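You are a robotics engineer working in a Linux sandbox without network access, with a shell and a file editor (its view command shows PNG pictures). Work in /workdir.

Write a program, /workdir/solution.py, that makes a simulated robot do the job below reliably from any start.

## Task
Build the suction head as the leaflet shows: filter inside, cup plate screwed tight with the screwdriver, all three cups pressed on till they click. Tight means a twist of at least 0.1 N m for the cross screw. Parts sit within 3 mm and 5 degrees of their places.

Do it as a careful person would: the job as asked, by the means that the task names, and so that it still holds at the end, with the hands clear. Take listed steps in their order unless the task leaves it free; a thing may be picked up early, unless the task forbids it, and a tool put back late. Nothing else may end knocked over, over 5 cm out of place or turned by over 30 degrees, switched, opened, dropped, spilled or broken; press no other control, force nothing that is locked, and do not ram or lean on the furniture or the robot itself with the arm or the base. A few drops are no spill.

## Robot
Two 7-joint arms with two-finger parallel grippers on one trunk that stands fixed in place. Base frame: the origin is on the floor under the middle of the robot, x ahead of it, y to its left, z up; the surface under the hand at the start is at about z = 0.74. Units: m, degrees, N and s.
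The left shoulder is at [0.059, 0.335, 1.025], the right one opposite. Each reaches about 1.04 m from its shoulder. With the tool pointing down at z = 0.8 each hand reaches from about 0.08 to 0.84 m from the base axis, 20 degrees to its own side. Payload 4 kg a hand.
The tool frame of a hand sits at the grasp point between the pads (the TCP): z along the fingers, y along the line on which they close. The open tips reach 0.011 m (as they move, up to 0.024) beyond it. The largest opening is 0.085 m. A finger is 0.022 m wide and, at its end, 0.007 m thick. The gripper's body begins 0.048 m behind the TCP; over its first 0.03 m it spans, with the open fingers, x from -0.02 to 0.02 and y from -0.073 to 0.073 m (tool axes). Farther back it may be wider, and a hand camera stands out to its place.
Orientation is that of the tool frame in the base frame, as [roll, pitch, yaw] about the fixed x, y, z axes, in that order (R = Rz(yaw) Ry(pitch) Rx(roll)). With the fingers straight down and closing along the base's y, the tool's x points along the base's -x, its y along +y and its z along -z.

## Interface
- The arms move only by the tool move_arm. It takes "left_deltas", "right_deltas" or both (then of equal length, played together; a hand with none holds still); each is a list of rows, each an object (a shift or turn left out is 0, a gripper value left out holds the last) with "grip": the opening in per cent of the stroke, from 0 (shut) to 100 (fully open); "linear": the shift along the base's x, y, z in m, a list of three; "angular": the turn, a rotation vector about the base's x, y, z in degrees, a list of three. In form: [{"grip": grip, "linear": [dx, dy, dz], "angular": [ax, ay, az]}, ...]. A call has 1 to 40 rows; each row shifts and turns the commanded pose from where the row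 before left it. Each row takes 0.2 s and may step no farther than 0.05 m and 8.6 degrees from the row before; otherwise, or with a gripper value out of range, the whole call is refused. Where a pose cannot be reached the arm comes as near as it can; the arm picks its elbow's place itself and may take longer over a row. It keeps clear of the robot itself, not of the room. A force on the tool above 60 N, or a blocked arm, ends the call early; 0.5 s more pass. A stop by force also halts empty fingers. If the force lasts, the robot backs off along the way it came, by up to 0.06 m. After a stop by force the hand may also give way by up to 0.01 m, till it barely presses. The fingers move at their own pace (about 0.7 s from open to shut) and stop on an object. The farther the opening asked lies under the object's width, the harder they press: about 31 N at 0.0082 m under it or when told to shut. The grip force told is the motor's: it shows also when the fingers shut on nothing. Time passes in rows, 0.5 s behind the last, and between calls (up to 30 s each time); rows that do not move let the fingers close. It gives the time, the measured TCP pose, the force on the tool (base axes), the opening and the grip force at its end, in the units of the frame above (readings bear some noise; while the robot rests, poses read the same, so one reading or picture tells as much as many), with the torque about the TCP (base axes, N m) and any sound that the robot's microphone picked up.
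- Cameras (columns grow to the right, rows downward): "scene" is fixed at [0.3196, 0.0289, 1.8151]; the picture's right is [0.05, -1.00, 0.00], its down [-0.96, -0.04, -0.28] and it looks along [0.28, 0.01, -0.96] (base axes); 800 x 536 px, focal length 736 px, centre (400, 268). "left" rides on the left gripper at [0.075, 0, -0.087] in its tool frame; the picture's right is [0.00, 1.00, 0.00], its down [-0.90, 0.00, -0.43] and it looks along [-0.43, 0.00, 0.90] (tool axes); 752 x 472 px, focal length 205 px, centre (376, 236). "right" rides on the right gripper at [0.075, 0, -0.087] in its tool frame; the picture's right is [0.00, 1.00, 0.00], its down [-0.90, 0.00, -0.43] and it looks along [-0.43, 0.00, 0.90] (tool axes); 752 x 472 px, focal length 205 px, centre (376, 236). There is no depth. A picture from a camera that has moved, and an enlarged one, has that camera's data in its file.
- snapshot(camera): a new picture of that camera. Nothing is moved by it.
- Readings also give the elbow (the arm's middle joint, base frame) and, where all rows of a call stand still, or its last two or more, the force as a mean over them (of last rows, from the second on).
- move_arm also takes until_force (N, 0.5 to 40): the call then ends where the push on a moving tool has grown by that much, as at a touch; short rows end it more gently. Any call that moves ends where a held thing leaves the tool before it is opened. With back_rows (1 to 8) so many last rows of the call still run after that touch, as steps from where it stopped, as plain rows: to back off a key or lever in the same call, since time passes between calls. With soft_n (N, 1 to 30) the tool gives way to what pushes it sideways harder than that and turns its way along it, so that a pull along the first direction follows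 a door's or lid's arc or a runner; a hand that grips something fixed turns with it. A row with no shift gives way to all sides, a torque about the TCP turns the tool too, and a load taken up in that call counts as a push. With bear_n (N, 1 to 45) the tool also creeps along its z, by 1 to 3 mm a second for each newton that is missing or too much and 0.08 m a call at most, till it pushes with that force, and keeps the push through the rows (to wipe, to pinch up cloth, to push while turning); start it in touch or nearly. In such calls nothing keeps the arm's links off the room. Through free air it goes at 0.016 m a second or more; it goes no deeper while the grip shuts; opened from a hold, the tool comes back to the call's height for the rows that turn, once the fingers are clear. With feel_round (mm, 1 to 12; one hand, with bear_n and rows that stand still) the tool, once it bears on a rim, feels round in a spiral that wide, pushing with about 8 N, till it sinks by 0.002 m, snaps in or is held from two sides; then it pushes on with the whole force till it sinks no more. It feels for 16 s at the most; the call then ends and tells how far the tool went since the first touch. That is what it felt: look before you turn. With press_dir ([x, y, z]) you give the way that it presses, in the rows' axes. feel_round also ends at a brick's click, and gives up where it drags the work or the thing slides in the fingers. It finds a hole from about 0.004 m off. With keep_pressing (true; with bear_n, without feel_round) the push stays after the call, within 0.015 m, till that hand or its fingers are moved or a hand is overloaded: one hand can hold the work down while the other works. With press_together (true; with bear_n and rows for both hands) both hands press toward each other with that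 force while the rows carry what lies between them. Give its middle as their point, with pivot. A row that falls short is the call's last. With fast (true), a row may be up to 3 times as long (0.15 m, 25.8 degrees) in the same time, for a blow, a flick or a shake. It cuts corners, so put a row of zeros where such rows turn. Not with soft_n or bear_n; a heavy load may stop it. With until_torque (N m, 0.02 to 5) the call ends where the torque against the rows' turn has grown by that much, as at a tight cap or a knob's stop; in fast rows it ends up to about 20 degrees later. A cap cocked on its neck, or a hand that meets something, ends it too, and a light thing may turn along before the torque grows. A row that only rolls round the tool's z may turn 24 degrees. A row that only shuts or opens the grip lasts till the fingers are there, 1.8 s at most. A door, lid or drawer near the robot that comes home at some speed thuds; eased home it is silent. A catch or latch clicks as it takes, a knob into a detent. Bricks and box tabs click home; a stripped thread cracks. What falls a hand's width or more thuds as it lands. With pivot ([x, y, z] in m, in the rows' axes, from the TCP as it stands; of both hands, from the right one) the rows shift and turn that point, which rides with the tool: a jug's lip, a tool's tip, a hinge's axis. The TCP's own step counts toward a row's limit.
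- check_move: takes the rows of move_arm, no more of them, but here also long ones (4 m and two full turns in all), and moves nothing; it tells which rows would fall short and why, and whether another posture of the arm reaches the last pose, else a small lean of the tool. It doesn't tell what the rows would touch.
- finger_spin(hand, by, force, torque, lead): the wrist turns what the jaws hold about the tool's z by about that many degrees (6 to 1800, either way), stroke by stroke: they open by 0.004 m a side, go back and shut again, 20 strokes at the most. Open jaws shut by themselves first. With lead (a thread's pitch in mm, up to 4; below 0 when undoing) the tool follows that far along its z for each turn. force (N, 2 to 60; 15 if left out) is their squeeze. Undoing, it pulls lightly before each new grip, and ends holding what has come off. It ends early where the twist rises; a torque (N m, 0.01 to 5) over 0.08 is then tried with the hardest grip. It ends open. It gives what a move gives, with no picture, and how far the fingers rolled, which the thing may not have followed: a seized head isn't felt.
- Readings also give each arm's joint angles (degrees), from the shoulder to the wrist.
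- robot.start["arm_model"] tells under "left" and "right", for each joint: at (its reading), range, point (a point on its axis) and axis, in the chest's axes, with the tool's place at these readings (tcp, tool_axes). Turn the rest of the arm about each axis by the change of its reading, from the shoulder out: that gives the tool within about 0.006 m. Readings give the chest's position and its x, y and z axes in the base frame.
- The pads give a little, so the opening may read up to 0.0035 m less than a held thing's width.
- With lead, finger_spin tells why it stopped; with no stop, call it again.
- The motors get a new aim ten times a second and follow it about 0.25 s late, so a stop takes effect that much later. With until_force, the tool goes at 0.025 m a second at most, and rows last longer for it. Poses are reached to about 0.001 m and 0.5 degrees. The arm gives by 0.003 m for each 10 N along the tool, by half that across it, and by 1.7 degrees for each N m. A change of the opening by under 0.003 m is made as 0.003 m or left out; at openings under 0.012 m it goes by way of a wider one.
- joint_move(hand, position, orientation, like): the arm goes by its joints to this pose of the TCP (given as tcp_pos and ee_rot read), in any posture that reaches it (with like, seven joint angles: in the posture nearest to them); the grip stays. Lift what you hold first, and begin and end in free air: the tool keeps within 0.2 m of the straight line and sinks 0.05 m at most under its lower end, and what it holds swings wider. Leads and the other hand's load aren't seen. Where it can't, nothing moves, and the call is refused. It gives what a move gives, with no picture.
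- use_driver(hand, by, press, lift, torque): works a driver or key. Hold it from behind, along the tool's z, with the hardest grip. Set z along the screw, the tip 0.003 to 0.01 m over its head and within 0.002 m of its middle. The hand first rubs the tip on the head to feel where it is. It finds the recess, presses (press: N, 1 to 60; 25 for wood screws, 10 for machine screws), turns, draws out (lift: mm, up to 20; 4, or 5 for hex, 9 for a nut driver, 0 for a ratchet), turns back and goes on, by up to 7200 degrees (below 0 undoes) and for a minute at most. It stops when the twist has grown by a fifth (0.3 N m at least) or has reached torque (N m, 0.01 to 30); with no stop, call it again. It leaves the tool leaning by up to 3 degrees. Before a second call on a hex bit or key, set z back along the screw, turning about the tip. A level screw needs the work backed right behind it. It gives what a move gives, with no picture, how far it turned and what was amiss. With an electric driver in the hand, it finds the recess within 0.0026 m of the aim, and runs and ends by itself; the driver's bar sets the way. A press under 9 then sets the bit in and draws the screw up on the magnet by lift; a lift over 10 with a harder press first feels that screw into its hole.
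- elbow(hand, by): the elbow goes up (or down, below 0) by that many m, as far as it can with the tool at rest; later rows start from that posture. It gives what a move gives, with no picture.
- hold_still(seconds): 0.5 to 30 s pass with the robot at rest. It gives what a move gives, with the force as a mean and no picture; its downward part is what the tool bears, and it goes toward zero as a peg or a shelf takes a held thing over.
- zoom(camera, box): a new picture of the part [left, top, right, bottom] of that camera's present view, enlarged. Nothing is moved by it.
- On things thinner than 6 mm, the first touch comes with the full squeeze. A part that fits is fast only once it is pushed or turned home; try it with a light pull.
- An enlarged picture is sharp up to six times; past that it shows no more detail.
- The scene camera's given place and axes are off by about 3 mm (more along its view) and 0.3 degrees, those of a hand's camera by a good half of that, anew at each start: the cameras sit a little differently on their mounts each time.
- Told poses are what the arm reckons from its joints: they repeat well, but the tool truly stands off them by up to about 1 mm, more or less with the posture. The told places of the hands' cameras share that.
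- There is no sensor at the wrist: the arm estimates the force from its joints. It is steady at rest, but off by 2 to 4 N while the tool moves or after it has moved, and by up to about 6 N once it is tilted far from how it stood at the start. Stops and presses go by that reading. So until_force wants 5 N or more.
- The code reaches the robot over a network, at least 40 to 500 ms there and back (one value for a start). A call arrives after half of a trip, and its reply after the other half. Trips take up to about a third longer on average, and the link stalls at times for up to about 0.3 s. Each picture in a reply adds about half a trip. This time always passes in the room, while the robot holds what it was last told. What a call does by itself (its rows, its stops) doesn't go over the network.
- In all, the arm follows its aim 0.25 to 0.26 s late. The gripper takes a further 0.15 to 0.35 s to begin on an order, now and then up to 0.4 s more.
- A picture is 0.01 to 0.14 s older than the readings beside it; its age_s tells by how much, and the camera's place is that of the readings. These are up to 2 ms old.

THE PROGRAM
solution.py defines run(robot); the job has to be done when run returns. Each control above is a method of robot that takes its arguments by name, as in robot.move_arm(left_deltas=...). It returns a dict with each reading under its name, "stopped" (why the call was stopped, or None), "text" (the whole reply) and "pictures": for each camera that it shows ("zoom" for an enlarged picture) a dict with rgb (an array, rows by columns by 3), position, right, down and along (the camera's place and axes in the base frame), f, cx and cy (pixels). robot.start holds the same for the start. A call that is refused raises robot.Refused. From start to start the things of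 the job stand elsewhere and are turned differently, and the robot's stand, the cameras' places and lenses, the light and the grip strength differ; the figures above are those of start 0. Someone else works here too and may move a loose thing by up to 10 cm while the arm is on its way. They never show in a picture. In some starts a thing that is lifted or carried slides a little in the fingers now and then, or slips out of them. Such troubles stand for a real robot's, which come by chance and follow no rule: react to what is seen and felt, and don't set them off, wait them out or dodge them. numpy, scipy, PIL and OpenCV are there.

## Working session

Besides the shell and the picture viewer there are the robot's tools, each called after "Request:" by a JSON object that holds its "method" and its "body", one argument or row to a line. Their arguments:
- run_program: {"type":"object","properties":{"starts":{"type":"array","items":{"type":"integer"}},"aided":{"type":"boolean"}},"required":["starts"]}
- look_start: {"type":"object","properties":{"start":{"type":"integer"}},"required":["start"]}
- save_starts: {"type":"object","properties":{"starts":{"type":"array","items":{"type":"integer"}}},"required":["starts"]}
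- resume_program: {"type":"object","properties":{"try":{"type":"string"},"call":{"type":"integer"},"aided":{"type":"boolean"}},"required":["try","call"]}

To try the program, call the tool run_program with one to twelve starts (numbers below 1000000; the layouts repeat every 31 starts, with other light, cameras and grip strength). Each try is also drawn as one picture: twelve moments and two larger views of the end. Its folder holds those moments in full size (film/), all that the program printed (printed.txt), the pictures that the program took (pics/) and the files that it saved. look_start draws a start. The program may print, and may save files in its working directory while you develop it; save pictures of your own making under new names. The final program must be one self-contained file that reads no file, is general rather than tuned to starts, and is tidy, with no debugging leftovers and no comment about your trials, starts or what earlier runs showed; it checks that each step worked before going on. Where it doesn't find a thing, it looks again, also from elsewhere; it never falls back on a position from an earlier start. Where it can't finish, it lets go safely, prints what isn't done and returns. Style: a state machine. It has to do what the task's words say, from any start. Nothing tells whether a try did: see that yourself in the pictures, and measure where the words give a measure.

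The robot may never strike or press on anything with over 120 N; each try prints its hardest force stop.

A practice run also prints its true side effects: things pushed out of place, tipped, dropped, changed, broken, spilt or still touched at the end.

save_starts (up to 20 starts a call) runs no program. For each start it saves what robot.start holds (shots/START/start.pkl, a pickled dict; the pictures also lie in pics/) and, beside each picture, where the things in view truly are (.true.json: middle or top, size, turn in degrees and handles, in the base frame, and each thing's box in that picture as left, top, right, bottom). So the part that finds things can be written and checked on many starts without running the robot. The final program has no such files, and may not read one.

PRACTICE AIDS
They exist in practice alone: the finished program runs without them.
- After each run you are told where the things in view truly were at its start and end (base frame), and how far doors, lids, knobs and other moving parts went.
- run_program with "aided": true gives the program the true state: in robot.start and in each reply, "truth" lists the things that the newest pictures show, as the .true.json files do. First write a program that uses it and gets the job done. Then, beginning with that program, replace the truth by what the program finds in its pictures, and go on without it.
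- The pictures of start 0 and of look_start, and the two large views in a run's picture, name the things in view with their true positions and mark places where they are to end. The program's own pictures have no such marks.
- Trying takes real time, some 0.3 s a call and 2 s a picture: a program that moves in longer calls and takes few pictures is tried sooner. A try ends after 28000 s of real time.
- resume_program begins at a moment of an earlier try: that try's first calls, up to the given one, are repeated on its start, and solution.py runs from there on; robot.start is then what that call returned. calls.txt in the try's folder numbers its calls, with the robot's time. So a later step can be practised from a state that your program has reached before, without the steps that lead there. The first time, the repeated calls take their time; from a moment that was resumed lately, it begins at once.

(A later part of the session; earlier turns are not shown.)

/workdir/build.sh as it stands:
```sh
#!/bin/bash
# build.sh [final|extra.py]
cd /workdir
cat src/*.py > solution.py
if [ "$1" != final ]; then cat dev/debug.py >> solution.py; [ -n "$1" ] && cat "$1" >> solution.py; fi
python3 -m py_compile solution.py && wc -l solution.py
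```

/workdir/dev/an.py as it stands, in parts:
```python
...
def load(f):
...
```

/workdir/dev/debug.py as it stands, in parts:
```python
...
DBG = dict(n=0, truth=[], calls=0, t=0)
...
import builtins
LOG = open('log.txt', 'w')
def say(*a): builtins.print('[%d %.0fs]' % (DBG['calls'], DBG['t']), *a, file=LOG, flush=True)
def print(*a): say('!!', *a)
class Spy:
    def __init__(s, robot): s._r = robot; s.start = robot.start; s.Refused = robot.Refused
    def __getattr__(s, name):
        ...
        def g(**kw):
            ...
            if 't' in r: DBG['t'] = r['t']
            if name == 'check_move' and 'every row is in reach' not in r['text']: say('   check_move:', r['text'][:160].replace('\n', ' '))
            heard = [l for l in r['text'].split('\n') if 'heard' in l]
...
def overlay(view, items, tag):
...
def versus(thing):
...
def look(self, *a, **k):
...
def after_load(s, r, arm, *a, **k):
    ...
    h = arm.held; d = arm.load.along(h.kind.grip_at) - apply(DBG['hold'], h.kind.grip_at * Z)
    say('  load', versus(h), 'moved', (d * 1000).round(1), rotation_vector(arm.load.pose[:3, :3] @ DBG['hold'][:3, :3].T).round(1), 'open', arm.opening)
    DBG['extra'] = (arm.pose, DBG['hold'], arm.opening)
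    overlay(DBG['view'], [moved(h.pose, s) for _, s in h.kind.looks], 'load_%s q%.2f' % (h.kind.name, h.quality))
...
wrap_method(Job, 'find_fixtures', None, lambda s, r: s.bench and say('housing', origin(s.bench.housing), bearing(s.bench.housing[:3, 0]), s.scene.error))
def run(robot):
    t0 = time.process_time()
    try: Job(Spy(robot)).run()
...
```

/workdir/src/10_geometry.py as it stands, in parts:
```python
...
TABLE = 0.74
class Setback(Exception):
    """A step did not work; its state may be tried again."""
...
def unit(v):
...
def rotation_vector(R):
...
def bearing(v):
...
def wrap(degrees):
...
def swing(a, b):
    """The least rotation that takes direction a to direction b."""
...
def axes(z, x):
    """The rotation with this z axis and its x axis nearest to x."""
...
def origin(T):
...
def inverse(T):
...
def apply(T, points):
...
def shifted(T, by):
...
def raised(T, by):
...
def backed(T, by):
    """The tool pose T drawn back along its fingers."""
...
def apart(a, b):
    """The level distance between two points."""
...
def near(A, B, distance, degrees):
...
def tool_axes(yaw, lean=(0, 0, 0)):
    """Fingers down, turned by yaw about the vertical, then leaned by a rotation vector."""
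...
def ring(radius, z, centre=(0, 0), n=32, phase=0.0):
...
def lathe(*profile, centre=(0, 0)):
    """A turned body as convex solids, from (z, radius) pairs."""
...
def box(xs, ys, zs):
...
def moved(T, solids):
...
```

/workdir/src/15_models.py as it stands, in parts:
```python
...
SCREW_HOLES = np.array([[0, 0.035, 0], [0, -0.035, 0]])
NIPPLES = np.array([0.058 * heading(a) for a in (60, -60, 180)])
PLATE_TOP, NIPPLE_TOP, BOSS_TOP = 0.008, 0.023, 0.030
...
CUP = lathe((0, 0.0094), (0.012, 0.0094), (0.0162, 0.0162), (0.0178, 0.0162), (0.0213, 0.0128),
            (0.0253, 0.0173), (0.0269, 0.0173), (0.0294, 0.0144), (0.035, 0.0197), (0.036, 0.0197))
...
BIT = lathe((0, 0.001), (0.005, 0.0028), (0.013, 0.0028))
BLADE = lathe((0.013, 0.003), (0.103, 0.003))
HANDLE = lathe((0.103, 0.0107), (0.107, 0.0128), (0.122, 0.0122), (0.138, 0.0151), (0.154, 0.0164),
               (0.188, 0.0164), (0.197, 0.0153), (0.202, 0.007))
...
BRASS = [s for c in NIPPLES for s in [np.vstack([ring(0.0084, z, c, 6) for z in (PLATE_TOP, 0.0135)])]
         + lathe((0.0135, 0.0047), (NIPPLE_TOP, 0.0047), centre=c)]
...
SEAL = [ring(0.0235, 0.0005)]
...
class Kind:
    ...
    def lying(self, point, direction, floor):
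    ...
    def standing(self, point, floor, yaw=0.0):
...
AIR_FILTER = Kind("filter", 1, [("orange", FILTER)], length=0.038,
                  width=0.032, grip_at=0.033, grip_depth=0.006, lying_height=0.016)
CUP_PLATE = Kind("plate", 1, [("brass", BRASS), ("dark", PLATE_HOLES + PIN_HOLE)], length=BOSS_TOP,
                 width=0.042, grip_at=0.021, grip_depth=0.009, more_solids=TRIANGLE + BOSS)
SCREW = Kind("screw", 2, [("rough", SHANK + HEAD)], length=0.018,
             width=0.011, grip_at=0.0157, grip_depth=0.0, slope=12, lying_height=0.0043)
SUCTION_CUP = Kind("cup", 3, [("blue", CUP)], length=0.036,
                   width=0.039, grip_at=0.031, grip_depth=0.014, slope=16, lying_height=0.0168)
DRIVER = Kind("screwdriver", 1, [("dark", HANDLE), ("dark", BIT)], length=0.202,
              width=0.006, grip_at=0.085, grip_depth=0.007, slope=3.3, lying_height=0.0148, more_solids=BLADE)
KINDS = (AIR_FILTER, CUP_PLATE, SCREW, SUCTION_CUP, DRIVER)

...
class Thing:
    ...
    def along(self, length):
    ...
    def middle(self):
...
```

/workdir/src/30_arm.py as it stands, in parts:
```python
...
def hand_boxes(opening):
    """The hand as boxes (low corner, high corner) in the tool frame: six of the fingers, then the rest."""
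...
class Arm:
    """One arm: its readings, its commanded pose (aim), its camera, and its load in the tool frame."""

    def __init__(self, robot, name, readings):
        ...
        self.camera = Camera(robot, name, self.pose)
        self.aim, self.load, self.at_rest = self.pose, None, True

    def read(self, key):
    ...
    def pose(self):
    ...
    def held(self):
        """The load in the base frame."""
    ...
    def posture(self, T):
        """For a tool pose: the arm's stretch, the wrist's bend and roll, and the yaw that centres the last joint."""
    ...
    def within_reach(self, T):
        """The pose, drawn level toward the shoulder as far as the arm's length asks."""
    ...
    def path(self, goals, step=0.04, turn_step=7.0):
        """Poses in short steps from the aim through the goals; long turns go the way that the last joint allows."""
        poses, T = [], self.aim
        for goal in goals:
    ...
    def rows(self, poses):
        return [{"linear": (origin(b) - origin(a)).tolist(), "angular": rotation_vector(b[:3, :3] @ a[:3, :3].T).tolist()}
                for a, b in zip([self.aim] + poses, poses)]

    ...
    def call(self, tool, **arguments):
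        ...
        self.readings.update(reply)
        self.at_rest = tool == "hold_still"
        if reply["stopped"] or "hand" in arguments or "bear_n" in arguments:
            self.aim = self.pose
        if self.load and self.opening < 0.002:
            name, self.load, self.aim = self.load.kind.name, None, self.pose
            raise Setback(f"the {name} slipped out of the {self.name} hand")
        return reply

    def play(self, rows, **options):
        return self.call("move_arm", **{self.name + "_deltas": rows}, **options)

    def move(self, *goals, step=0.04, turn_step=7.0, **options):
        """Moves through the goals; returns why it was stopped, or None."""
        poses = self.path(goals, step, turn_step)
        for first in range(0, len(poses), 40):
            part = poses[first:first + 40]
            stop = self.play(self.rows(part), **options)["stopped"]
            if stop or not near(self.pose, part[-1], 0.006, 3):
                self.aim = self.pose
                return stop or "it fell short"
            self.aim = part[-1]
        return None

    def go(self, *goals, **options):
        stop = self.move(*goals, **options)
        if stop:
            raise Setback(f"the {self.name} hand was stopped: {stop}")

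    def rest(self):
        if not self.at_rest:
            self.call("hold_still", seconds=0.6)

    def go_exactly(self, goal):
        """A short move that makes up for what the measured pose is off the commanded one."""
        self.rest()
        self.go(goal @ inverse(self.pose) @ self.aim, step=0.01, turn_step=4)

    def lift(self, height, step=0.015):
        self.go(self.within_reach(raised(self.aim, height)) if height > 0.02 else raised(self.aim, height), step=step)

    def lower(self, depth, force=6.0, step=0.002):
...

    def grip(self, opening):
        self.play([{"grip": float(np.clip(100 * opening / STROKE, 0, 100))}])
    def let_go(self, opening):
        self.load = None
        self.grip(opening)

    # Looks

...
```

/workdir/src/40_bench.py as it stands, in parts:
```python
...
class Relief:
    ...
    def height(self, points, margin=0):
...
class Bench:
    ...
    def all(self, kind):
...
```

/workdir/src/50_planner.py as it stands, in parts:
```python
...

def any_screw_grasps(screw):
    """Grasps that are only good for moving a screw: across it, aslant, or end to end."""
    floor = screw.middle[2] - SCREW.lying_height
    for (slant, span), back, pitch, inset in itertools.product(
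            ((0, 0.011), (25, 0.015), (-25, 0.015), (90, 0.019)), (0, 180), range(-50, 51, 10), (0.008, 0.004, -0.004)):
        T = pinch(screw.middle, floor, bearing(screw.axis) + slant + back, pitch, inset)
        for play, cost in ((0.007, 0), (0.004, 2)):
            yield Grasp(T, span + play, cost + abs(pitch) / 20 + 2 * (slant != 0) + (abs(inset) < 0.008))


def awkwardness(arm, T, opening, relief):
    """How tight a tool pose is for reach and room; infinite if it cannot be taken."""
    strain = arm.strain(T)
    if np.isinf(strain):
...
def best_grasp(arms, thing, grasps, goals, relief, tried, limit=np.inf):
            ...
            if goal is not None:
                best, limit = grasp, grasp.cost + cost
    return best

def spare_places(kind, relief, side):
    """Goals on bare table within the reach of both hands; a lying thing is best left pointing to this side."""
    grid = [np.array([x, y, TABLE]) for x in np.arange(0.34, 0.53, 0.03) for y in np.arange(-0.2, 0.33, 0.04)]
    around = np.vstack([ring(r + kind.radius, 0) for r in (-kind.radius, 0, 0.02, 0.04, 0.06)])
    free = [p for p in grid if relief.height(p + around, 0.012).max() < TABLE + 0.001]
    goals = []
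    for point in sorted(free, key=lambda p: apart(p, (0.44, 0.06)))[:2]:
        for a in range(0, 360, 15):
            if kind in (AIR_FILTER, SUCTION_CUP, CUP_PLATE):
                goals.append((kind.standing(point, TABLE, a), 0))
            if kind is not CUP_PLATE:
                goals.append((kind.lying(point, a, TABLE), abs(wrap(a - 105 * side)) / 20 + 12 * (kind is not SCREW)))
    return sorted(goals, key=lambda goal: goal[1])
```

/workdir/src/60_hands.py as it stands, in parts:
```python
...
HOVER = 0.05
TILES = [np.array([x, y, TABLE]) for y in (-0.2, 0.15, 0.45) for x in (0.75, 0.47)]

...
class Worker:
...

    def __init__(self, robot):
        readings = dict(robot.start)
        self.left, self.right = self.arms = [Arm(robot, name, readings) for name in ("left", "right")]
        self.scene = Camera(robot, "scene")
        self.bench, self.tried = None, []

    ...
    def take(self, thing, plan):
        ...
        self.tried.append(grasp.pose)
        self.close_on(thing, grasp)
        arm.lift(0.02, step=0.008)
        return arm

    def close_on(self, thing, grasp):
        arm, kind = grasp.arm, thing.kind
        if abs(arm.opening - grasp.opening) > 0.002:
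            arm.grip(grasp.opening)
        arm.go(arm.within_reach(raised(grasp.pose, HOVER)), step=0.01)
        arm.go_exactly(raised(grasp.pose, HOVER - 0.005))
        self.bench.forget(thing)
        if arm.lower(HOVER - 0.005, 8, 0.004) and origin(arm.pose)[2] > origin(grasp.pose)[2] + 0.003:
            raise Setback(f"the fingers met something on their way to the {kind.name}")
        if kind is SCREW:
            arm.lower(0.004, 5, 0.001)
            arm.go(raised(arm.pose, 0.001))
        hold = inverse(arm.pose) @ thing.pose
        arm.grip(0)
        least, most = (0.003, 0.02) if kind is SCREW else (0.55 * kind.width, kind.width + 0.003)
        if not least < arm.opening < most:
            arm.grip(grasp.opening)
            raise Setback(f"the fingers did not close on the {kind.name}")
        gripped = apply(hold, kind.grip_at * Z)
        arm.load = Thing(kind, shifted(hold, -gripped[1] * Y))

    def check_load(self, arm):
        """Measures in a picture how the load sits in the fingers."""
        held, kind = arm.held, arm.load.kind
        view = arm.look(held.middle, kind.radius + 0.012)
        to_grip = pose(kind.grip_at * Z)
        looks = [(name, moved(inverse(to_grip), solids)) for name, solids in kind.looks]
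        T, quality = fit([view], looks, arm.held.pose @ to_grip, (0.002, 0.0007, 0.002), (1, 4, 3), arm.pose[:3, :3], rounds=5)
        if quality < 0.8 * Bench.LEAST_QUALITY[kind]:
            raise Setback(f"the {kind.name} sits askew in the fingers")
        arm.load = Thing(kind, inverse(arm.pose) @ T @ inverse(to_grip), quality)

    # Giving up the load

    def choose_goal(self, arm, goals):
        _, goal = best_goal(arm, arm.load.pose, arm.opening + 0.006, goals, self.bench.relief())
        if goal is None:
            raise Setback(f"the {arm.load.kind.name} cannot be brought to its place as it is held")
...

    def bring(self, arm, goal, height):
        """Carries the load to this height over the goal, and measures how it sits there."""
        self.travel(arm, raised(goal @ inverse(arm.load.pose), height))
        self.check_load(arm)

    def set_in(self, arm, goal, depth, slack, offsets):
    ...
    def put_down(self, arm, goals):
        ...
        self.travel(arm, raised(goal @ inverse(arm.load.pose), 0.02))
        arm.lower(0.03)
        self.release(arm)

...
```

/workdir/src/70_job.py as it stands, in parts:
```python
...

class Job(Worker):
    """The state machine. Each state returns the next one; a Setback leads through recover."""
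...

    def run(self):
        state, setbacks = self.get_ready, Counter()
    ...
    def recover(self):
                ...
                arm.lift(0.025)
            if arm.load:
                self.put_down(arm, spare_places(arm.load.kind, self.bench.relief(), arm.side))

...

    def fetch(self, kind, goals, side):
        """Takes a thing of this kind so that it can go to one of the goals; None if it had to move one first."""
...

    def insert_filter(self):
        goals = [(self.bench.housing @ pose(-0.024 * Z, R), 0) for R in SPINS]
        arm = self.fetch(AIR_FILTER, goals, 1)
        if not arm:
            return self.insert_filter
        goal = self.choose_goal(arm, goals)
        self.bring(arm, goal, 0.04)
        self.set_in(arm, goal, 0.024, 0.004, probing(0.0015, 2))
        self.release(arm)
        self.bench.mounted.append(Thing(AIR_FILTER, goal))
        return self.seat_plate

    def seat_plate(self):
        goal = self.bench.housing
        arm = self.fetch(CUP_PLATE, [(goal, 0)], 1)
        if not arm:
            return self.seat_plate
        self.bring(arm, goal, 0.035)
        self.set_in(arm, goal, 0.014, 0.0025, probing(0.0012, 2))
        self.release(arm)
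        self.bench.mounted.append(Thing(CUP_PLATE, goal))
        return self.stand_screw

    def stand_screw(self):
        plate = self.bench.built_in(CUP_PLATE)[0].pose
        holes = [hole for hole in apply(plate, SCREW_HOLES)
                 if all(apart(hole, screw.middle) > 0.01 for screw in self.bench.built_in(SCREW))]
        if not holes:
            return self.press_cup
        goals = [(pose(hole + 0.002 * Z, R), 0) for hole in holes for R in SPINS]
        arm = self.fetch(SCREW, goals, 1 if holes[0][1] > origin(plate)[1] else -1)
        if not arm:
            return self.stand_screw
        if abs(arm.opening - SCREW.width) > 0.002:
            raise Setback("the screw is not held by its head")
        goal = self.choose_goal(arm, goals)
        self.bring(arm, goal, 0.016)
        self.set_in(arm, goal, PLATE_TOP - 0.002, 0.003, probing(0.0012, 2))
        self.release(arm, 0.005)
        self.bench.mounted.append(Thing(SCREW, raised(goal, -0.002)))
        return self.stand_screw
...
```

View /workdir/v/a.png

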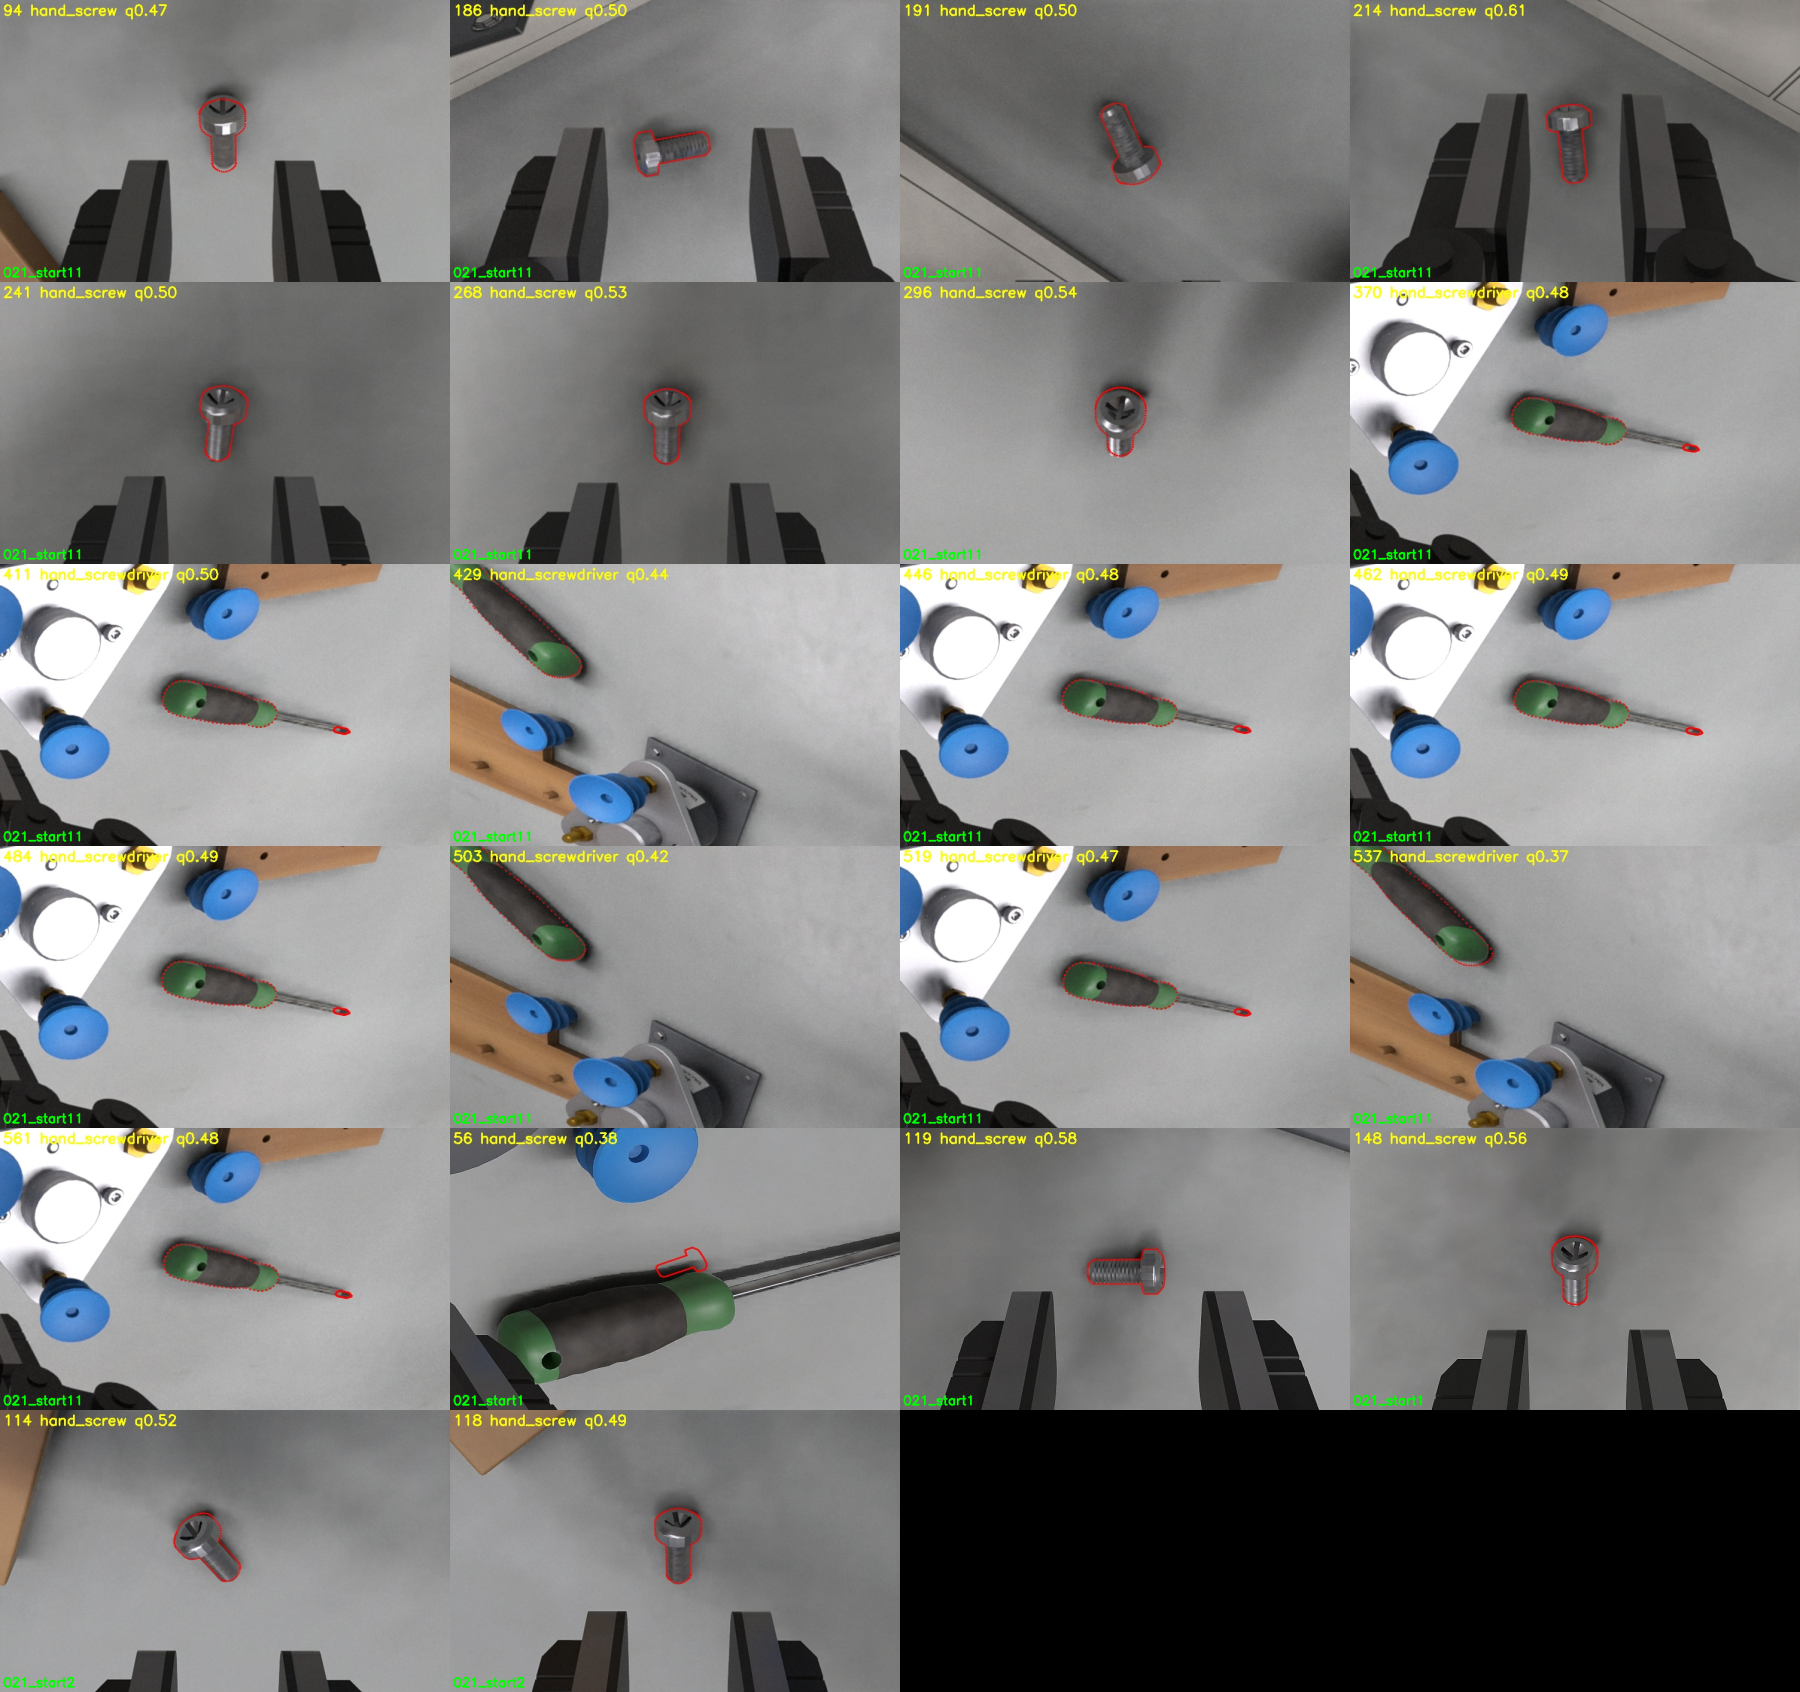

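```bash
cd /workdir && grep -h -i -E "driver|recess|twist" runs/01[0-8]*/printed.txt | cut -c1-330 | head -30; grep -l use_driver runs/*/solution.py
```

```text
use_driver #4 left [0.5817, 0.1325, 1.0098] [-179.0, 2.4, -166.5] F [-0.1, 0.4, -1.2] T [-0.04, 0.08, -0.13] open 0.0336 30.4 q [17.3, 34.2, -6.9, 66.0, 4.6, 77.5, 142.7]
STOPPED the bit has found no recess
use_driver #5 left [0.598, 0.1299, 1.0064] [-178.3, 2.8, 0.8] F [-0.4, 0.9, -0.6] T [-0.12, -0.01, 0.1] open 0.0328 31.1 q [29.7, 41.9, 21.6, 53.9, -13.2, 89.5, -13.3]
['turned: 0.0', 'stopped: the bit has found no recess']
use_driver #22 left [0.5997, 0.1252, 1.0232] [180.0, 0.3, -90.1] F [0.6, -0.1, 0.9] T [-0.17, 0.11, 0.29] open 0.0 22.3 q [11.2, 40.7, -22.3, 54.1, 14.6, 87.6, 60.9]
use_driver #22 left [0.5994, 0.1255, 1.0241] [-179.9, 0.1, -90.1] F [-0.3, -0.7, 2.2] T [0.08, 0.11, 0.16] open 0.0 22.1 q [11.1, 40.5, -22.4, 54.4, 14.5, 87.3, 60.9]
use_driver #30 left [0.5996, 0.1248, 0.9873] [179.8, -0.6, -168.3] F [0.3, -0.4, -1.3] T [-0.02, 0.12, -0.03] open 0.0317 31.2 q [19.8, 40.0, -1.6, 59.3, 0.8, 81.3, 147.1]
use_driver #32 left [0.5977, 0.1251, 0.9851] [180.0, -0.9, -166.6] F [0.2, 1.0, 0.3] T [-0.14, 0.1, -0.01] open 0.0312 30.8 q [16.3, 40.3, -8.8, 59.7, 5.2, 81.0, 142.7]
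STOPPED the twist has grown
use_driver #34 left [0.5983, 0.1244, 0.9789] [-179.8, -0.8, -140.1] F [-0.1, 1.1, -0.7] T [0.05, 0.16, 0.07] open 0.0312 30.3 q [30.4, 40.3, 21.2, 61.9, -14.5, 80.4, 128.8]
['turned: 610.0', 'stopped: the twist has grown']
runs/012_start0/solution.py
runs/014_start0/solution.py
runs/015_start0/solution.py
runs/016_start0/solution.py
runs/017_start0/solution.py
runs/021_start0/solution.py
runs/021_start1/solution.py
runs/021_start11/solution.py
runs/021_start2/solution.py
```

```bash
cd /workdir && python3 - <<'E'
p='src/30_arm.py'; s=open(p).read()
s=s.replace('its readings, its commanded pose (aim), its camera','its readings, its camera')
s=s.replace("self.aim, self.load, self.at_rest = self.pose, None, True","self.load, self.at_rest = None, True")
s=s.replace("from the aim through","from the hand's pose through").replace("poses, T = [], self.aim","poses, T = [], self.pose").replace("zip([self.aim] + poses","zip([self.pose] + poses")
i=s.index("        self.at_rest = tool =="); j=s.index("    def grip(self")
s=s[:i]+'''        self.at_rest = tool == "hold_still"
        if self.load and (self.opening < 0.002 or "left the tool" in (reply["stopped"] or "")):
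            name, self.load = self.load.kind.name, None
            raise Setback(f"the {name} slipped out of the {self.name} hand")
        return reply

    def play(self, rows, **options):
        return self.call("move_arm", **{self.name + "_deltas": rows}, **options)

    def move(self, *goals, step=0.04, turn_step=7.0, **options):
        """Moves through the goals; returns why it was stopped, or None."""
        poses = self.path(goals, step, turn_step)
        for first in range(0, len(poses), 40):
            part = poses[first:first + 40]
            stop = self.play(self.rows(part), **options)["stopped"]
            if stop or not near(self.pose, part[-1], 0.01, 4):
                return stop or "it fell short"
        return None

    def go(self, *goals, **options):
        stop = self.move(*goals, **options)
        if stop:
            raise Setback(f"the {self.name} hand was stopped: {stop}")

    def rest(self):
        if not self.at_rest:
            self.call("hold_still", seconds=0.6)

    def go_exactly(self, goal):
        """Goes to a nearby pose, and again while the hand comes to rest beside it."""
        for _ in range(3):
            self.rest()
            if near(self.pose, goal, 0.0003, 0.3):
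                break
            self.go(goal, step=0.01, turn_step=4)

    def lift(self, height, step=0.015):
        self.go(self.within_reach(raised(self.pose, height)), step=step)

    def lower(self, depth, force=6.0, step=0.002):
        """Goes down gently; returns whether the hand or its load touched something on the way."""
        return bool(self.move(raised(self.pose, -depth), step=step, until_force=force))

'''+s[j:]
s=s.replace('''        self.load = None
        self.grip(opening)
''','''        self.load = None
        self.grip(opening)
        self.rest()
''')
open(p,'w').write(s)

p='src/50_planner.py'; s=open(p).read()
s=s.replace("arm.aim","arm.pose")
i=s.index("def any_screw_grasps"); j=s.index("def awkwardness")
s=s[:i]+'''def any_screw_grasps(screw):
    """Grasps that are only good for moving a screw: across it, aslant, or end to end."""
    floor, head = screw.middle[2] - SCREW.lying_height, screw.along(SCREW.grip_at)
    ways = [(0, head, 0.011, 0.008, 0), (0, head, 0.011, 0.0035, 1), (0, head, 0.011, -0.0035, 1),
            (25, screw.along(0.012), 0.015, 0.009, 3), (-25, screw.along(0.012), 0.015, 0.009, 3),
            (90, screw.middle, 0.019, 0.008, 2), (90, screw.middle, 0.019, 0.0045, 3), (90, screw.middle, 0.019, -0.0045, 3)]
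    for (slant, point, span, inset, cost), back, pitch in itertools.product(ways, (0, 180), range(-50, 51, 10)):
        T = pinch(point, floor, bearing(screw.axis) + slant + back, pitch, inset)
        for play, more in ((0.007, 0), (0.004, 2)):
            yield Grasp(T, span + play, cost + more + abs(pitch) / 20)


'''+s[j:]
i=s.index("def spare_places")
s=s[:i]+'''def spare_places(kind, relief, side):
    """Goals just over bare table that both hands reach; a screw is best left pointing at the arm on this side."""
    grid = [np.array([x, y, TABLE]) for x in np.arange(0.34, 0.53, 0.03) for y in np.arange(-0.2, 0.33, 0.04)]
    around = np.vstack([ring(r + kind.radius, 0) for r in (-kind.radius, 0, 0.02, 0.04, 0.06)])
    free = [p for p in grid if relief.height(p + around, 0.012).max() < TABLE + 0.001]
    goals = []
    for point in sorted(free, key=lambda p: apart(p, (0.44, 0.06)))[:2]:
        for a in range(0, 360, 15):
            if kind in (AIR_FILTER, SUCTION_CUP, CUP_PLATE):
                goals.append((kind.standing(point, TABLE + 0.003, a), 0))
            if kind is not CUP_PLATE:
                cost = abs(wrap(a + 35 * side)) / 40 if kind is SCREW else 12
                goals.append((kind.lying(point, a, TABLE + 0.003), cost))
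    return sorted(goals, key=lambda goal: goal[1])
'''
open(p,'w').write(s)

p='src/60_hands.py'; s=open(p).read()
s=s.replace(".aim",".pose")
s=s.replace("for y in (-0.2, 0.15, 0.45) for x in (0.75, 0.47)]","for y in (-0.26, 0.04, 0.34) for x in (0.4, 0.62, 0.84)]")
s=s.replace("if near(arm.pose, goal, 1e-3, 0.5):","if near(arm.pose, goal, 0.003, 2):")
i=s.index("    def close_on"); j=s.index("    # Giving up the load")
s=s[:i]+'''    def close_on(self, thing, grasp):
        arm, kind = grasp.arm, thing.kind
        if abs(arm.opening - grasp.opening) > 0.002:
            arm.grip(grasp.opening)
        arm.go_exactly(raised(grasp.pose, HOVER - 0.005))
        self.bench.forget(thing)
        if arm.lower(HOVER - 0.005, 10, 0.004) and origin(arm.pose)[2] > origin(grasp.pose)[2] + 0.003:
            raise Setback(f"the fingers met something on their way to the {kind.name}")
        rise = 0.0
        if kind is SCREW and arm.lower(0.004, 5, 0.001):
            rise = origin(arm.pose)[2] + 0.001 - origin(grasp.pose)[2]
            arm.lift(0.001)
        arm.go_exactly(raised(grasp.pose, rise))
        hold = inverse(raised(arm.pose, -rise)) @ thing.pose
        arm.grip(0)
        least, most = (0.003, 0.021) if kind is SCREW else (0.55 * kind.width, kind.width + 0.003)
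        if not least < arm.opening < most:
            arm.grip(grasp.opening)
            raise Setback(f"the fingers did not close on the {kind.name}")
        arm.load = Thing(kind, shifted(hold, -apply(hold, kind.grip_at * Z)[1] * Y))

    def check_load(self, arm):
        """Measures how the load sits in the fingers; returns the picture."""
        kind = arm.load.kind
        view = arm.look(arm.held.along(0.3 * kind.length), kind.radius + 0.02)
        pivot = pose(arm.load.along(kind.grip_at))
        squeeze = np.diag([1, min(1, arm.opening / kind.width) if kind is SUCTION_CUP else 1, 1, 1])
        looks = [(name.replace("rough", "grey"), moved(squeeze @ inverse(pivot) @ arm.load.pose, solids))
                 for name, solids in kind.looks]
        shift = (0.002, 0.0007, 0.0002 if kind is SCREW else 0.0015)
        T, quality = fit([view], looks, arm.pose @ pivot, shift, (1, 3, 2), arm.pose[:3, :3], rounds=5)
        arm.load = Thing(kind, inverse(arm.pose) @ T @ inverse(pivot) @ arm.load.pose, quality)
        if quality < 0.3:
            raise Setback(f"the {kind.name} sits askew in the fingers")
        return view

'''+s[j:]
s=s.replace('''    def bring(self, arm, goal, height):
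        """Carries the load to this height over the goal, and measures how it sits there."""
        self.travel(arm, raised(goal @ inverse(arm.load.pose), height))
        self.check_load(arm)
''','''    def bring(self, arm, goal, height, marks=None):
        """Carries the load to this height over the goal; returns the goal as the marks round it show it there."""
        self.travel(arm, raised(goal @ inverse(arm.load.pose), height))
        view = self.check_load(arm)
        if not marks:
            return goal
        seen, quality = fit([view], marks, goal, (0.002, 0.002, 0), hidden=arm.held.solids, rounds=5)
        return Thing(arm.load.kind, seen, quality).pose if quality > 0.35 else goal
''')
s=s.replace('''        arm.lower(0.03)
''','''        arm.lower(0.033)
''')
s=s.rstrip('\n')+'''

    def fetch(self, kind, goals, arms=None):
        """Takes a thing so that it can go to one of the goals, moving awkward ones or their neighbours first."""
        arms = arms or self.arms
        side = min(arms, key=lambda arm: apart(arm.shoulder, origin(goals[0][0]))).side
        for limit in (9, 14, 19, np.inf):
            things = self.find(kind)
            plans = [(grasp.cost, i) for i, thing in enumerate(things) if (grasp := self.plan(thing, goals, arms, limit=limit))]
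            if plans:
                arm = self.take(things[min(plans)[1]], lambda seen: self.plan(seen, goals, arms, limit=limit + 3))
                if arm:
                    return arm
                continue
            neighbours = [t for t in self.bench.loose if t.kind not in (kind, DRIVER)
                          and any(apart(t.middle, thing.middle) < t.kind.radius + 0.06 for thing in things)]
            any(self.move_aside(thing, side) for thing in things + neighbours)
        for thing in self.bench.all(kind):
            self.bench.forget(thing)
        raise Setback(f"there is no way to take the {kind.name}")

    def hand_over(self, giver, hold, width):
        """The other hand takes the screwdriver, to hold it in this way where it is so wide."""
        taker = self.other(giver)
        taker.grip(width + 0.025)
        self.travel(taker, backed(giver.held.pose @ inverse(hold), 0.08), alone=False)
        view = taker.look(giver.held.middle, 0.1)
        to_middle = pose(0.11 * Z)
        looks = [(name, moved(inverse(to_middle), solids)) for name, solids in DRIVER_HELD]
        hidden = moved(giver.pose, [box(*b.T) for b in hand_boxes(giver.opening)[:6]])
        seen, quality = fit([view], looks, giver.held.pose @ to_middle, (0.0015, 0.0015, 0.001), (1, 1, 0),
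                            giver.held.pose[:3, :3], hidden, rounds=5)
        if quality < 0.3:
            raise Setback("the screwdriver does not show where it should be held")
        grasp = seen @ inverse(to_middle) @ inverse(hold)
        taker.go_exactly(backed(grasp, 0.06))
        taker.move(grasp, step=0.004, until_force=8)
        if not near(taker.pose, grasp, 0.004, 3):
            taker.go(backed(taker.pose, 0.08))
            raise Setback("the fingers met the screwdriver too early")
        taker.grip(0)
        if abs(taker.opening - width) > 0.004:
            taker.grip(width + 0.025)
            taker.go(backed(taker.pose, 0.08))
            raise Setback("the fingers did not close on the screwdriver")
        taker.load = Thing(DRIVER, hold)
        giver.let_go(giver.opening + 0.025)
        giver.go(backed(giver.pose, 0.09), step=0.02)
'''
open(p,'w').write(s)

p='src/15_models.py'; s=open(p).read()
s=s.replace('''KINDS = (''','''DRIVER_HELD = [("grey", HANDLE), ("grey", BLADE), ("dark", BIT)]
KINDS = (''')
open(p,'w').write(s)

p='src/50_planner.py'; s=open(p).read()
s=s.replace("best, limit = grasp, grasp.cost + cost","limit = grasp.cost + cost\n                best = Grasp(grasp.pose, grasp.opening, limit, grasp.arm)")
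open(p,'w').write(s)

p='src/70_job.py'; s=open(p).read()
s=s.replace(".aim",".pose")
i=s.index("    def fetch(self")
s=s[:i]+'''    def insert_filter(self):
        goals = [(self.bench.housing @ pose(-0.024 * Z, R), 0) for R in SPINS]
        arm = self.fetch(AIR_FILTER, goals)
        goal = self.bring(arm, self.choose_goal(arm, goals), 0.045, [("red", moved(pose(0.024 * Z), SEAL))])
        self.set_in(arm, goal, 0.024, 0.004, probing(0.0015, 2))
        self.release(arm)
        self.bench.mounted.append(Thing(AIR_FILTER, goal))
        return self.clear_round_housing

    def clear_round_housing(self):
        """Moves away the screws and cups that the growing head would overhang."""
        self.survey()
        bench = self.bench
        head = moved(bench.housing, CUP_PLATE.solids + [s + p + 0.013 * Z for p in NIPPLES for s in CUP])
        for thing in bench.all(SCREW) + bench.all(SUCTION_CUP):
            places = spare_places(thing.kind, bench.relief(), 1)
            if apart(thing.middle, origin(bench.housing)) < 0.16:
                now, later = (self.plan(thing, places, self.arms, False, more=more) for more in ((), head))
                if now and (not later or later.cost > now.cost + 2.5) and self.move_aside(thing, 1):
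                    return self.clear_round_housing
        return self.seat_plate

    def seat_plate(self):
        goal = self.bench.housing
        arm = self.fetch(CUP_PLATE, [(goal, 0)])
        self.bring(arm, goal, 0.035)
        self.set_in(arm, goal, 0.014, 0.0025, probing(0.0012, 2))
        self.release(arm)
        self.bench.mounted.append(Thing(CUP_PLATE, goal))
        return self.stand_screw

    def free_places(self, kind, places):
        plate = self.bench.built_in(CUP_PLATE)[0]
        return [place for place in apply(plate.pose, places)
                if all(apart(place, thing.middle) > 0.02 for thing in self.bench.built_in(kind))]

    def stand_screw(self):
        holes = self.free_places(SCREW, SCREW_HOLES)
        if not holes:
            return self.take_driver
        goals = [(pose(hole + 0.002 * Z, R), 0) for hole in holes for R in SPINS]
        arm = self.fetch(SCREW, goals)
        if abs(arm.opening - SCREW.width) > 0.002:
            raise Setback("the screw is not held by its head")
        goal = self.bring(arm, self.choose_goal(arm, goals), 0.016, [("dark", [ring(0.0034, PLATE_TOP - 0.0025)])])
        self.set_in(arm, goal, PLATE_TOP - 0.002, 0.003, probing(0.0012, 2))
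        self.release(arm, 0.005)
        self.bench.mounted.append(Thing(SCREW, raised(goal, -0.002)))
        return self.stand_screw

    def take_driver(self):
        giver = self.fetch(DRIVER, [(HANDOVER, 0)], [self.right])
        if self.driver_home is None:
            self.driver_home = self.last_taken.pose
        self.blade_hold = giver.load.pose
        self.travel(giver, HANDOVER @ inverse(giver.load.pose))
        self.hand_over(giver, HANDLE_HOLD, 0.031)
        return self.tighten

    def tighten(self):
        screws = [screw for screw in self.bench.built_in(SCREW) if screw not in self.tight]
        if not screws:
            return self.return_driver
        arm, head = self.left, screws[0].along(SCREW.length)
        toward = np.cross(Z, unit((arm.shoulder - head) * [1, 1, 0]))
        for lean in range(9):
            T = pose(head, tool_axes(90, lean * toward)) @ pose(-origin(arm.load.pose))
            if arm.posture(raised(T, 0.02))[0] < 0.722:
                break
        self.travel(arm, raised(T, 0.02))
        view = arm.look(head, 0.05)
        pivot = pose(0.165 * Z)
        seen, quality = fit([view], [(name, moved(inverse(pivot), solids)) for name, solids in DRIVER_HELD[1:]],
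                            arm.held.pose @ pivot, (0.0003, 0.0003, 0.0007), (1, 1, 0), arm.pose[:3, :3], rounds=5)
        arm.load = Thing(DRIVER, inverse(arm.pose) @ seen @ inverse(pivot), quality)
        plate = self.bench.built_in(CUP_PLATE)[0].pose
        seen, quality = fit([view], [("brass", BRASS)], plate, (0.002, 0.002, 0), (0, 0, 1), hidden=arm.held.solids, rounds=5)
        head = apply(seen, min(SCREW_HOLES, key=lambda hole: apart(apply(plate, hole), head)) + SCREW.length * Z)
        T = pose(head + 0.005 * Z, T[:3, :3]) @ pose(-origin(arm.load.pose))
        print("drive", lean, arm.load.quality, origin(arm.load.pose), quality, head)
        for _ in range(6):
            arm.go_exactly(T)
            reply = arm.call("use_driver", hand=arm.name, by=3600, press=10, lift=4, torque=0.25)
            print("tip", origin(arm.held.pose) - head)
            if reply["stopped"]:
                break
            T = pose([*head[:2], origin(arm.held.pose)[2] + 0.002], swing(arm.pose[:3, 2], T[:3, 2]) @ arm.pose[:3, :3]) @ pose(-origin(arm.load.pose))
        arm.lift(0.02)
        if "twist has grown" not in reply["text"]:
            raise Setback("the screw did not get tight")
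        self.tight.append(screws[0])
        return self.tighten

    def return_driver(self):
        if self.left.load:
            self.travel(self.left, HANDOVER @ inverse(self.left.load.pose))
            self.hand_over(self.left, self.blade_hold, DRIVER.width)
        self.put_down(self.right, [(raised(self.driver_home, 0.003), 0)])
        return self.press_cup

    def press_cup(self):
        nipples = self.free_places(SUCTION_CUP, NIPPLES)
        if not nipples:
            self.park()
            return None
        goals = [(pose(nipple + 0.013 * Z, R), 0) for nipple in nipples for R in SPINS]
        arm = self.fetch(SUCTION_CUP, goals)
        nipple = moved(pose(-NIPPLES[0] - 0.013 * Z), BRASS[1:2]) + lathe((-0.005, 0.0078), (0.0005, 0.0078))
        goal = self.bring(arm, self.choose_goal(arm, goals), 0.032, [("brass", nipple)])
        self.set_in(arm, goal, 0.01, 0.012, [np.zeros(3)])
        heard = arm.play([{}] * 10, bear_n=25, press_dir=[0, 0, -1])["text"]
        print("snap" in heard, origin(arm.held.pose) - origin(goal))
        self.release(arm, 0.012)
        self.bench.mounted.append(Thing(SUCTION_CUP, goal))
        return self.press_cup


def run(robot):
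    Job(robot).run()
'''
s=s.replace('''class Job(Worker):''','''HANDOVER = pose([0.42, -0.06, 0.805], axes([0, 1, 1], Z))
HANDLE_HOLD = inverse(pose(0.155 * Z, axes(-Z, Y)))


class Job(Worker):''')
s=s.replace('''    def run(self):''','''    def __init__(self, robot):
        super().__init__(robot)
        self.tight, self.driver_home, self.blade_hold = [], None, None

    def run(self):''')
s=s.replace('''            if arm.load:
''','''            if arm.load and not (arm is self.left and arm.load.kind is DRIVER):
''')
open(p,'w').write(s)
p='src/60_hands.py'; s=open(p).read()
s=s.replace("self.bench, self.tried = None, []","self.bench, self.last_taken, self.tried = None, None, []")
s=s.replace('''        self.close_on(thing, grasp)
''','''        self.close_on(thing, grasp)
        self.last_taken = thing
''')
open(p,'w').write(s)

p='dev/debug.py'; s=open(p).read()
s=s.replace("            if name == 'check_move' and","""            if 'left_tcp_pos' in r:
                for h in ('left', 'right'):
                    if h + '_deltas' in kw or kw.get('hand') == h:
                        builtins.print(DBG['calls'], name, h, len(kw.get(h + '_deltas', [])), {k: v for k, v in kw.items() if 'deltas' not in k}, [x for x in kw.get(h + '_deltas', [])[:1] if 'grip' in x], r[h + '_tcp_pos'], r[h + '_ee_rot'], 'F', r[h + '_wrist_force'], 'w', r[h + '_opening'], r[h + '_gripper_force'], r[h + '_joint angles'], (r['stopped'] or '')[:70], file=MOVES, flush=True)
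            if name == 'check_move' and""")
s=s.replace("LOG = open('log.txt', 'w')","LOG = open('log.txt', 'w'); MOVES = open('moves.txt', 'w')")
s=s.replace("say('  load', versus(h),","h.quality = arm.load.quality; say('  load', versus(h),")
s=s.replace('''def run(robot):
    t0''','''_fit = fit
def fit(views, looks, T, *a, **k):
    r = _fit(views, looks, T, *a, **k)
    who = __import__('sys')._getframe(1).f_code.co_name
    if who not in ('refit', 'check_load', 'calibrate'):
        say('  fit in', who, 'q%.2f' % r[1], 'moved', ((origin(r[0]) - origin(T)) * 1000).round(1), rotation_vector(r[0][:3, :3] @ T[:3, :3].T).round(1), 'to', origin(r[0]).round(4))
        DBG['extra'] = (T, a, k); overlay(views[0], [moved(r[0], s) for _, s in looks], '%s q%.2f' % (who, r[1]))
    return r
def run(robot):
    t0''')
open(p,'w').write(s)
E
./build.sh
```

```text
1540 solution.py
```

Request:
{"method": "run_program", "body": {
  "starts": [0,1,2,3],
  "aided": true
}}

```text
start 0: the program ran to its end; ended at 1137 s after 516 calls; force stops 0; side effects: sh cup2 is still touched; picture: runs/022_start0/film.png
truly, at the start (base frame, m): air filter middle [0.667, 0.181, 0.759], turned -29.0 degrees; cup plate middle [0.606, 0.457, 0.755], turned -56.0 degrees; cross screw middle [0.722, -0.047, 0.744], turned -29.0 degrees; cross screw middle [0.665, -0.007, 0.744], turned 11.0 degrees; suction cup middle [0.644, -0.278, 0.758], turned 31.0 degrees; suction cup middle [0.727, 0.158, 0.758], turned 92.0 degrees; suction cup middle [0.705, -0.194, 0.758], turned -172.0 degrees; cross screwdriver middle [0.551, -0.128, 0.755], turned -81.0 degrees
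truly, at the end (base frame, m): cup plate middle [0.585, 0.09, 0.83], turned -90.0 degrees; cross screw middle [0.6, 0.125, 0.818], turned 128.0 degrees; cross screw middle [0.6, 0.055, 0.818], turned 157.0 degrees; suction cup middle [0.541, 0.089, 0.851], turned 54.0 degrees; suction cup middle [0.727, 0.158, 0.758], turned 92.0 degrees; suction cup middle [0.543, 0.088, 0.901], turned -166.0 degrees; cross screwdriver middle [0.551, -0.126, 0.755], turned -81.0 degrees; leaflet middle [0.891, 0.059, 0.873], turned -93.0 degrees
CRASH

start 1: the program ran to its end; ended at 1272 s after 465 calls; force stops 0; side effects: none; picture: runs/022_start1/film.png
truly, at the start (base frame, m): air filter middle [0.511, 0.243, 0.759], turned -11.0 degrees; cup plate middle [0.561, 0.505, 0.755], turned 178.0 degrees; cross screw middle [0.634, 0.25, 0.744], turned -30.0 degrees; cross screw middle [0.911, -0.092, 0.744], turned 107.0 degrees; suction cup middle [0.729, 0.111, 0.758], turned -76.0 degrees; suction cup middle [0.771, 0.047, 0.758], turned -75.0 degrees; suction cup middle [0.575, 0.045, 0.758], turned 27.0 degrees; cross screwdriver middle [0.483, -0.015, 0.755], turned -84.0 degrees
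truly, at the end (base frame, m): air filter middle [0.65, 0.139, 0.81], turned -11.0 degrees; cup plate middle [0.635, 0.139, 0.83], turned -90.0 degrees; cross screw middle [0.65, 0.175, 0.818], turned 91.0 degrees; cross screw middle [0.65, 0.105, 0.818], turned -110.0 degrees; suction cup middle [0.338, 0.04, 0.758], turned 159.0 degrees; suction cup middle [0.771, 0.047, 0.758], turned -75.0 degrees; suction cup middle [0.575, 0.045, 0.758], turned 27.0 degrees; cross screwdriver middle [0.432, -0.009, 0.755], turned -77.0 degrees
CRASH

start 2: the program ran to its end; ended at 2195 s after 958 calls; force stops 0; side effects: sh cup0 is still touched; picture: runs/022_start2/film.png
truly, at the start (base frame, m): air filter middle [0.743, 0.203, 0.759], turned -152.0 degrees; cup plate middle [0.496, 0.133, 0.755], turned 95.0 degrees; cross screw middle [0.69, 0.14, 0.744], turned -111.0 degrees; cross screw middle [0.647, -0.328, 0.744], turned -75.0 degrees; suction cup middle [0.753, 0.137, 0.758], turned -82.0 degrees; suction cup middle [0.477, -0.003, 0.758], turned -123.0 degrees; suction cup middle [0.707, -0.287, 0.758], turned -116.0 degrees; cross screwdriver middle [0.525, -0.177, 0.755], turned -66.0 degrees
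truly, at the end (base frame, m): cup plate middle [0.585, 0.041, 0.83], turned -91.0 degrees; cross screw middle [0.6, 0.005, 0.818], turned -70.0 degrees; cross screw middle [0.6, 0.075, 0.818], turned -113.0 degrees; suction cup middle [0.624, -0.007, 0.901], turned 180.0 degrees; suction cup middle [0.629, 0.09, 0.848], turned -121.0 degrees; suction cup middle [0.63, -0.011, 0.849], turned -129.0 degrees; cross screwdriver middle [0.526, -0.175, 0.755], turned -66.0 degrees; leaflet middle [0.889, 0.04, 0.873], turned -90.0 degrees
CRASH

start 3: the program ran to its end; ended at 1249 s after 480 calls; force stops 0; side effects: sh driver is still touched; picture: runs/022_start3/film.png
truly, at the start (base frame, m): air filter middle [0.772, 0.293, 0.759], turned 48.0 degrees; cup plate middle [0.627, 0.445, 0.755], turned 131.0 degrees; cross screw middle [0.758, -0.255, 0.744], turned -113.0 degrees; cross screw middle [0.674, 0.021, 0.744], turned 75.0 degrees; suction cup middle [0.655, -0.232, 0.758], turned -112.0 degrees; suction cup middle [0.498, 0.16, 0.758], turned -53.0 degrees; suction cup middle [0.772, -0.203, 0.758], turned 158.0 degrees; cross screwdriver middle [0.543, -0.02, 0.755], turned -102.0 degrees
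truly, at the end (base frame, m): air filter middle [0.65, 0.14, 0.81], turned 47.0 degrees; cup plate middle [0.635, 0.139, 0.83], turned -89.0 degrees; cross screw middle [0.65, 0.175, 0.824], turned 116.0 degrees; cross screw middle [0.65, 0.105, 0.824], turned -80.0 degrees; suction cup middle [0.655, -0.232, 0.758], turned -112.0 degrees; suction cup middle [0.498, 0.16, 0.758], turned -53.0 degrees; suction cup middle [0.772, -0.203, 0.758], turned 158.0 degrees; cross screwdriver middle [0.644, 0.167, 0.97], turned -93.0 degrees; leaflet middle [0.939, 0.193, 0.873], turned -89.0 degrees
```

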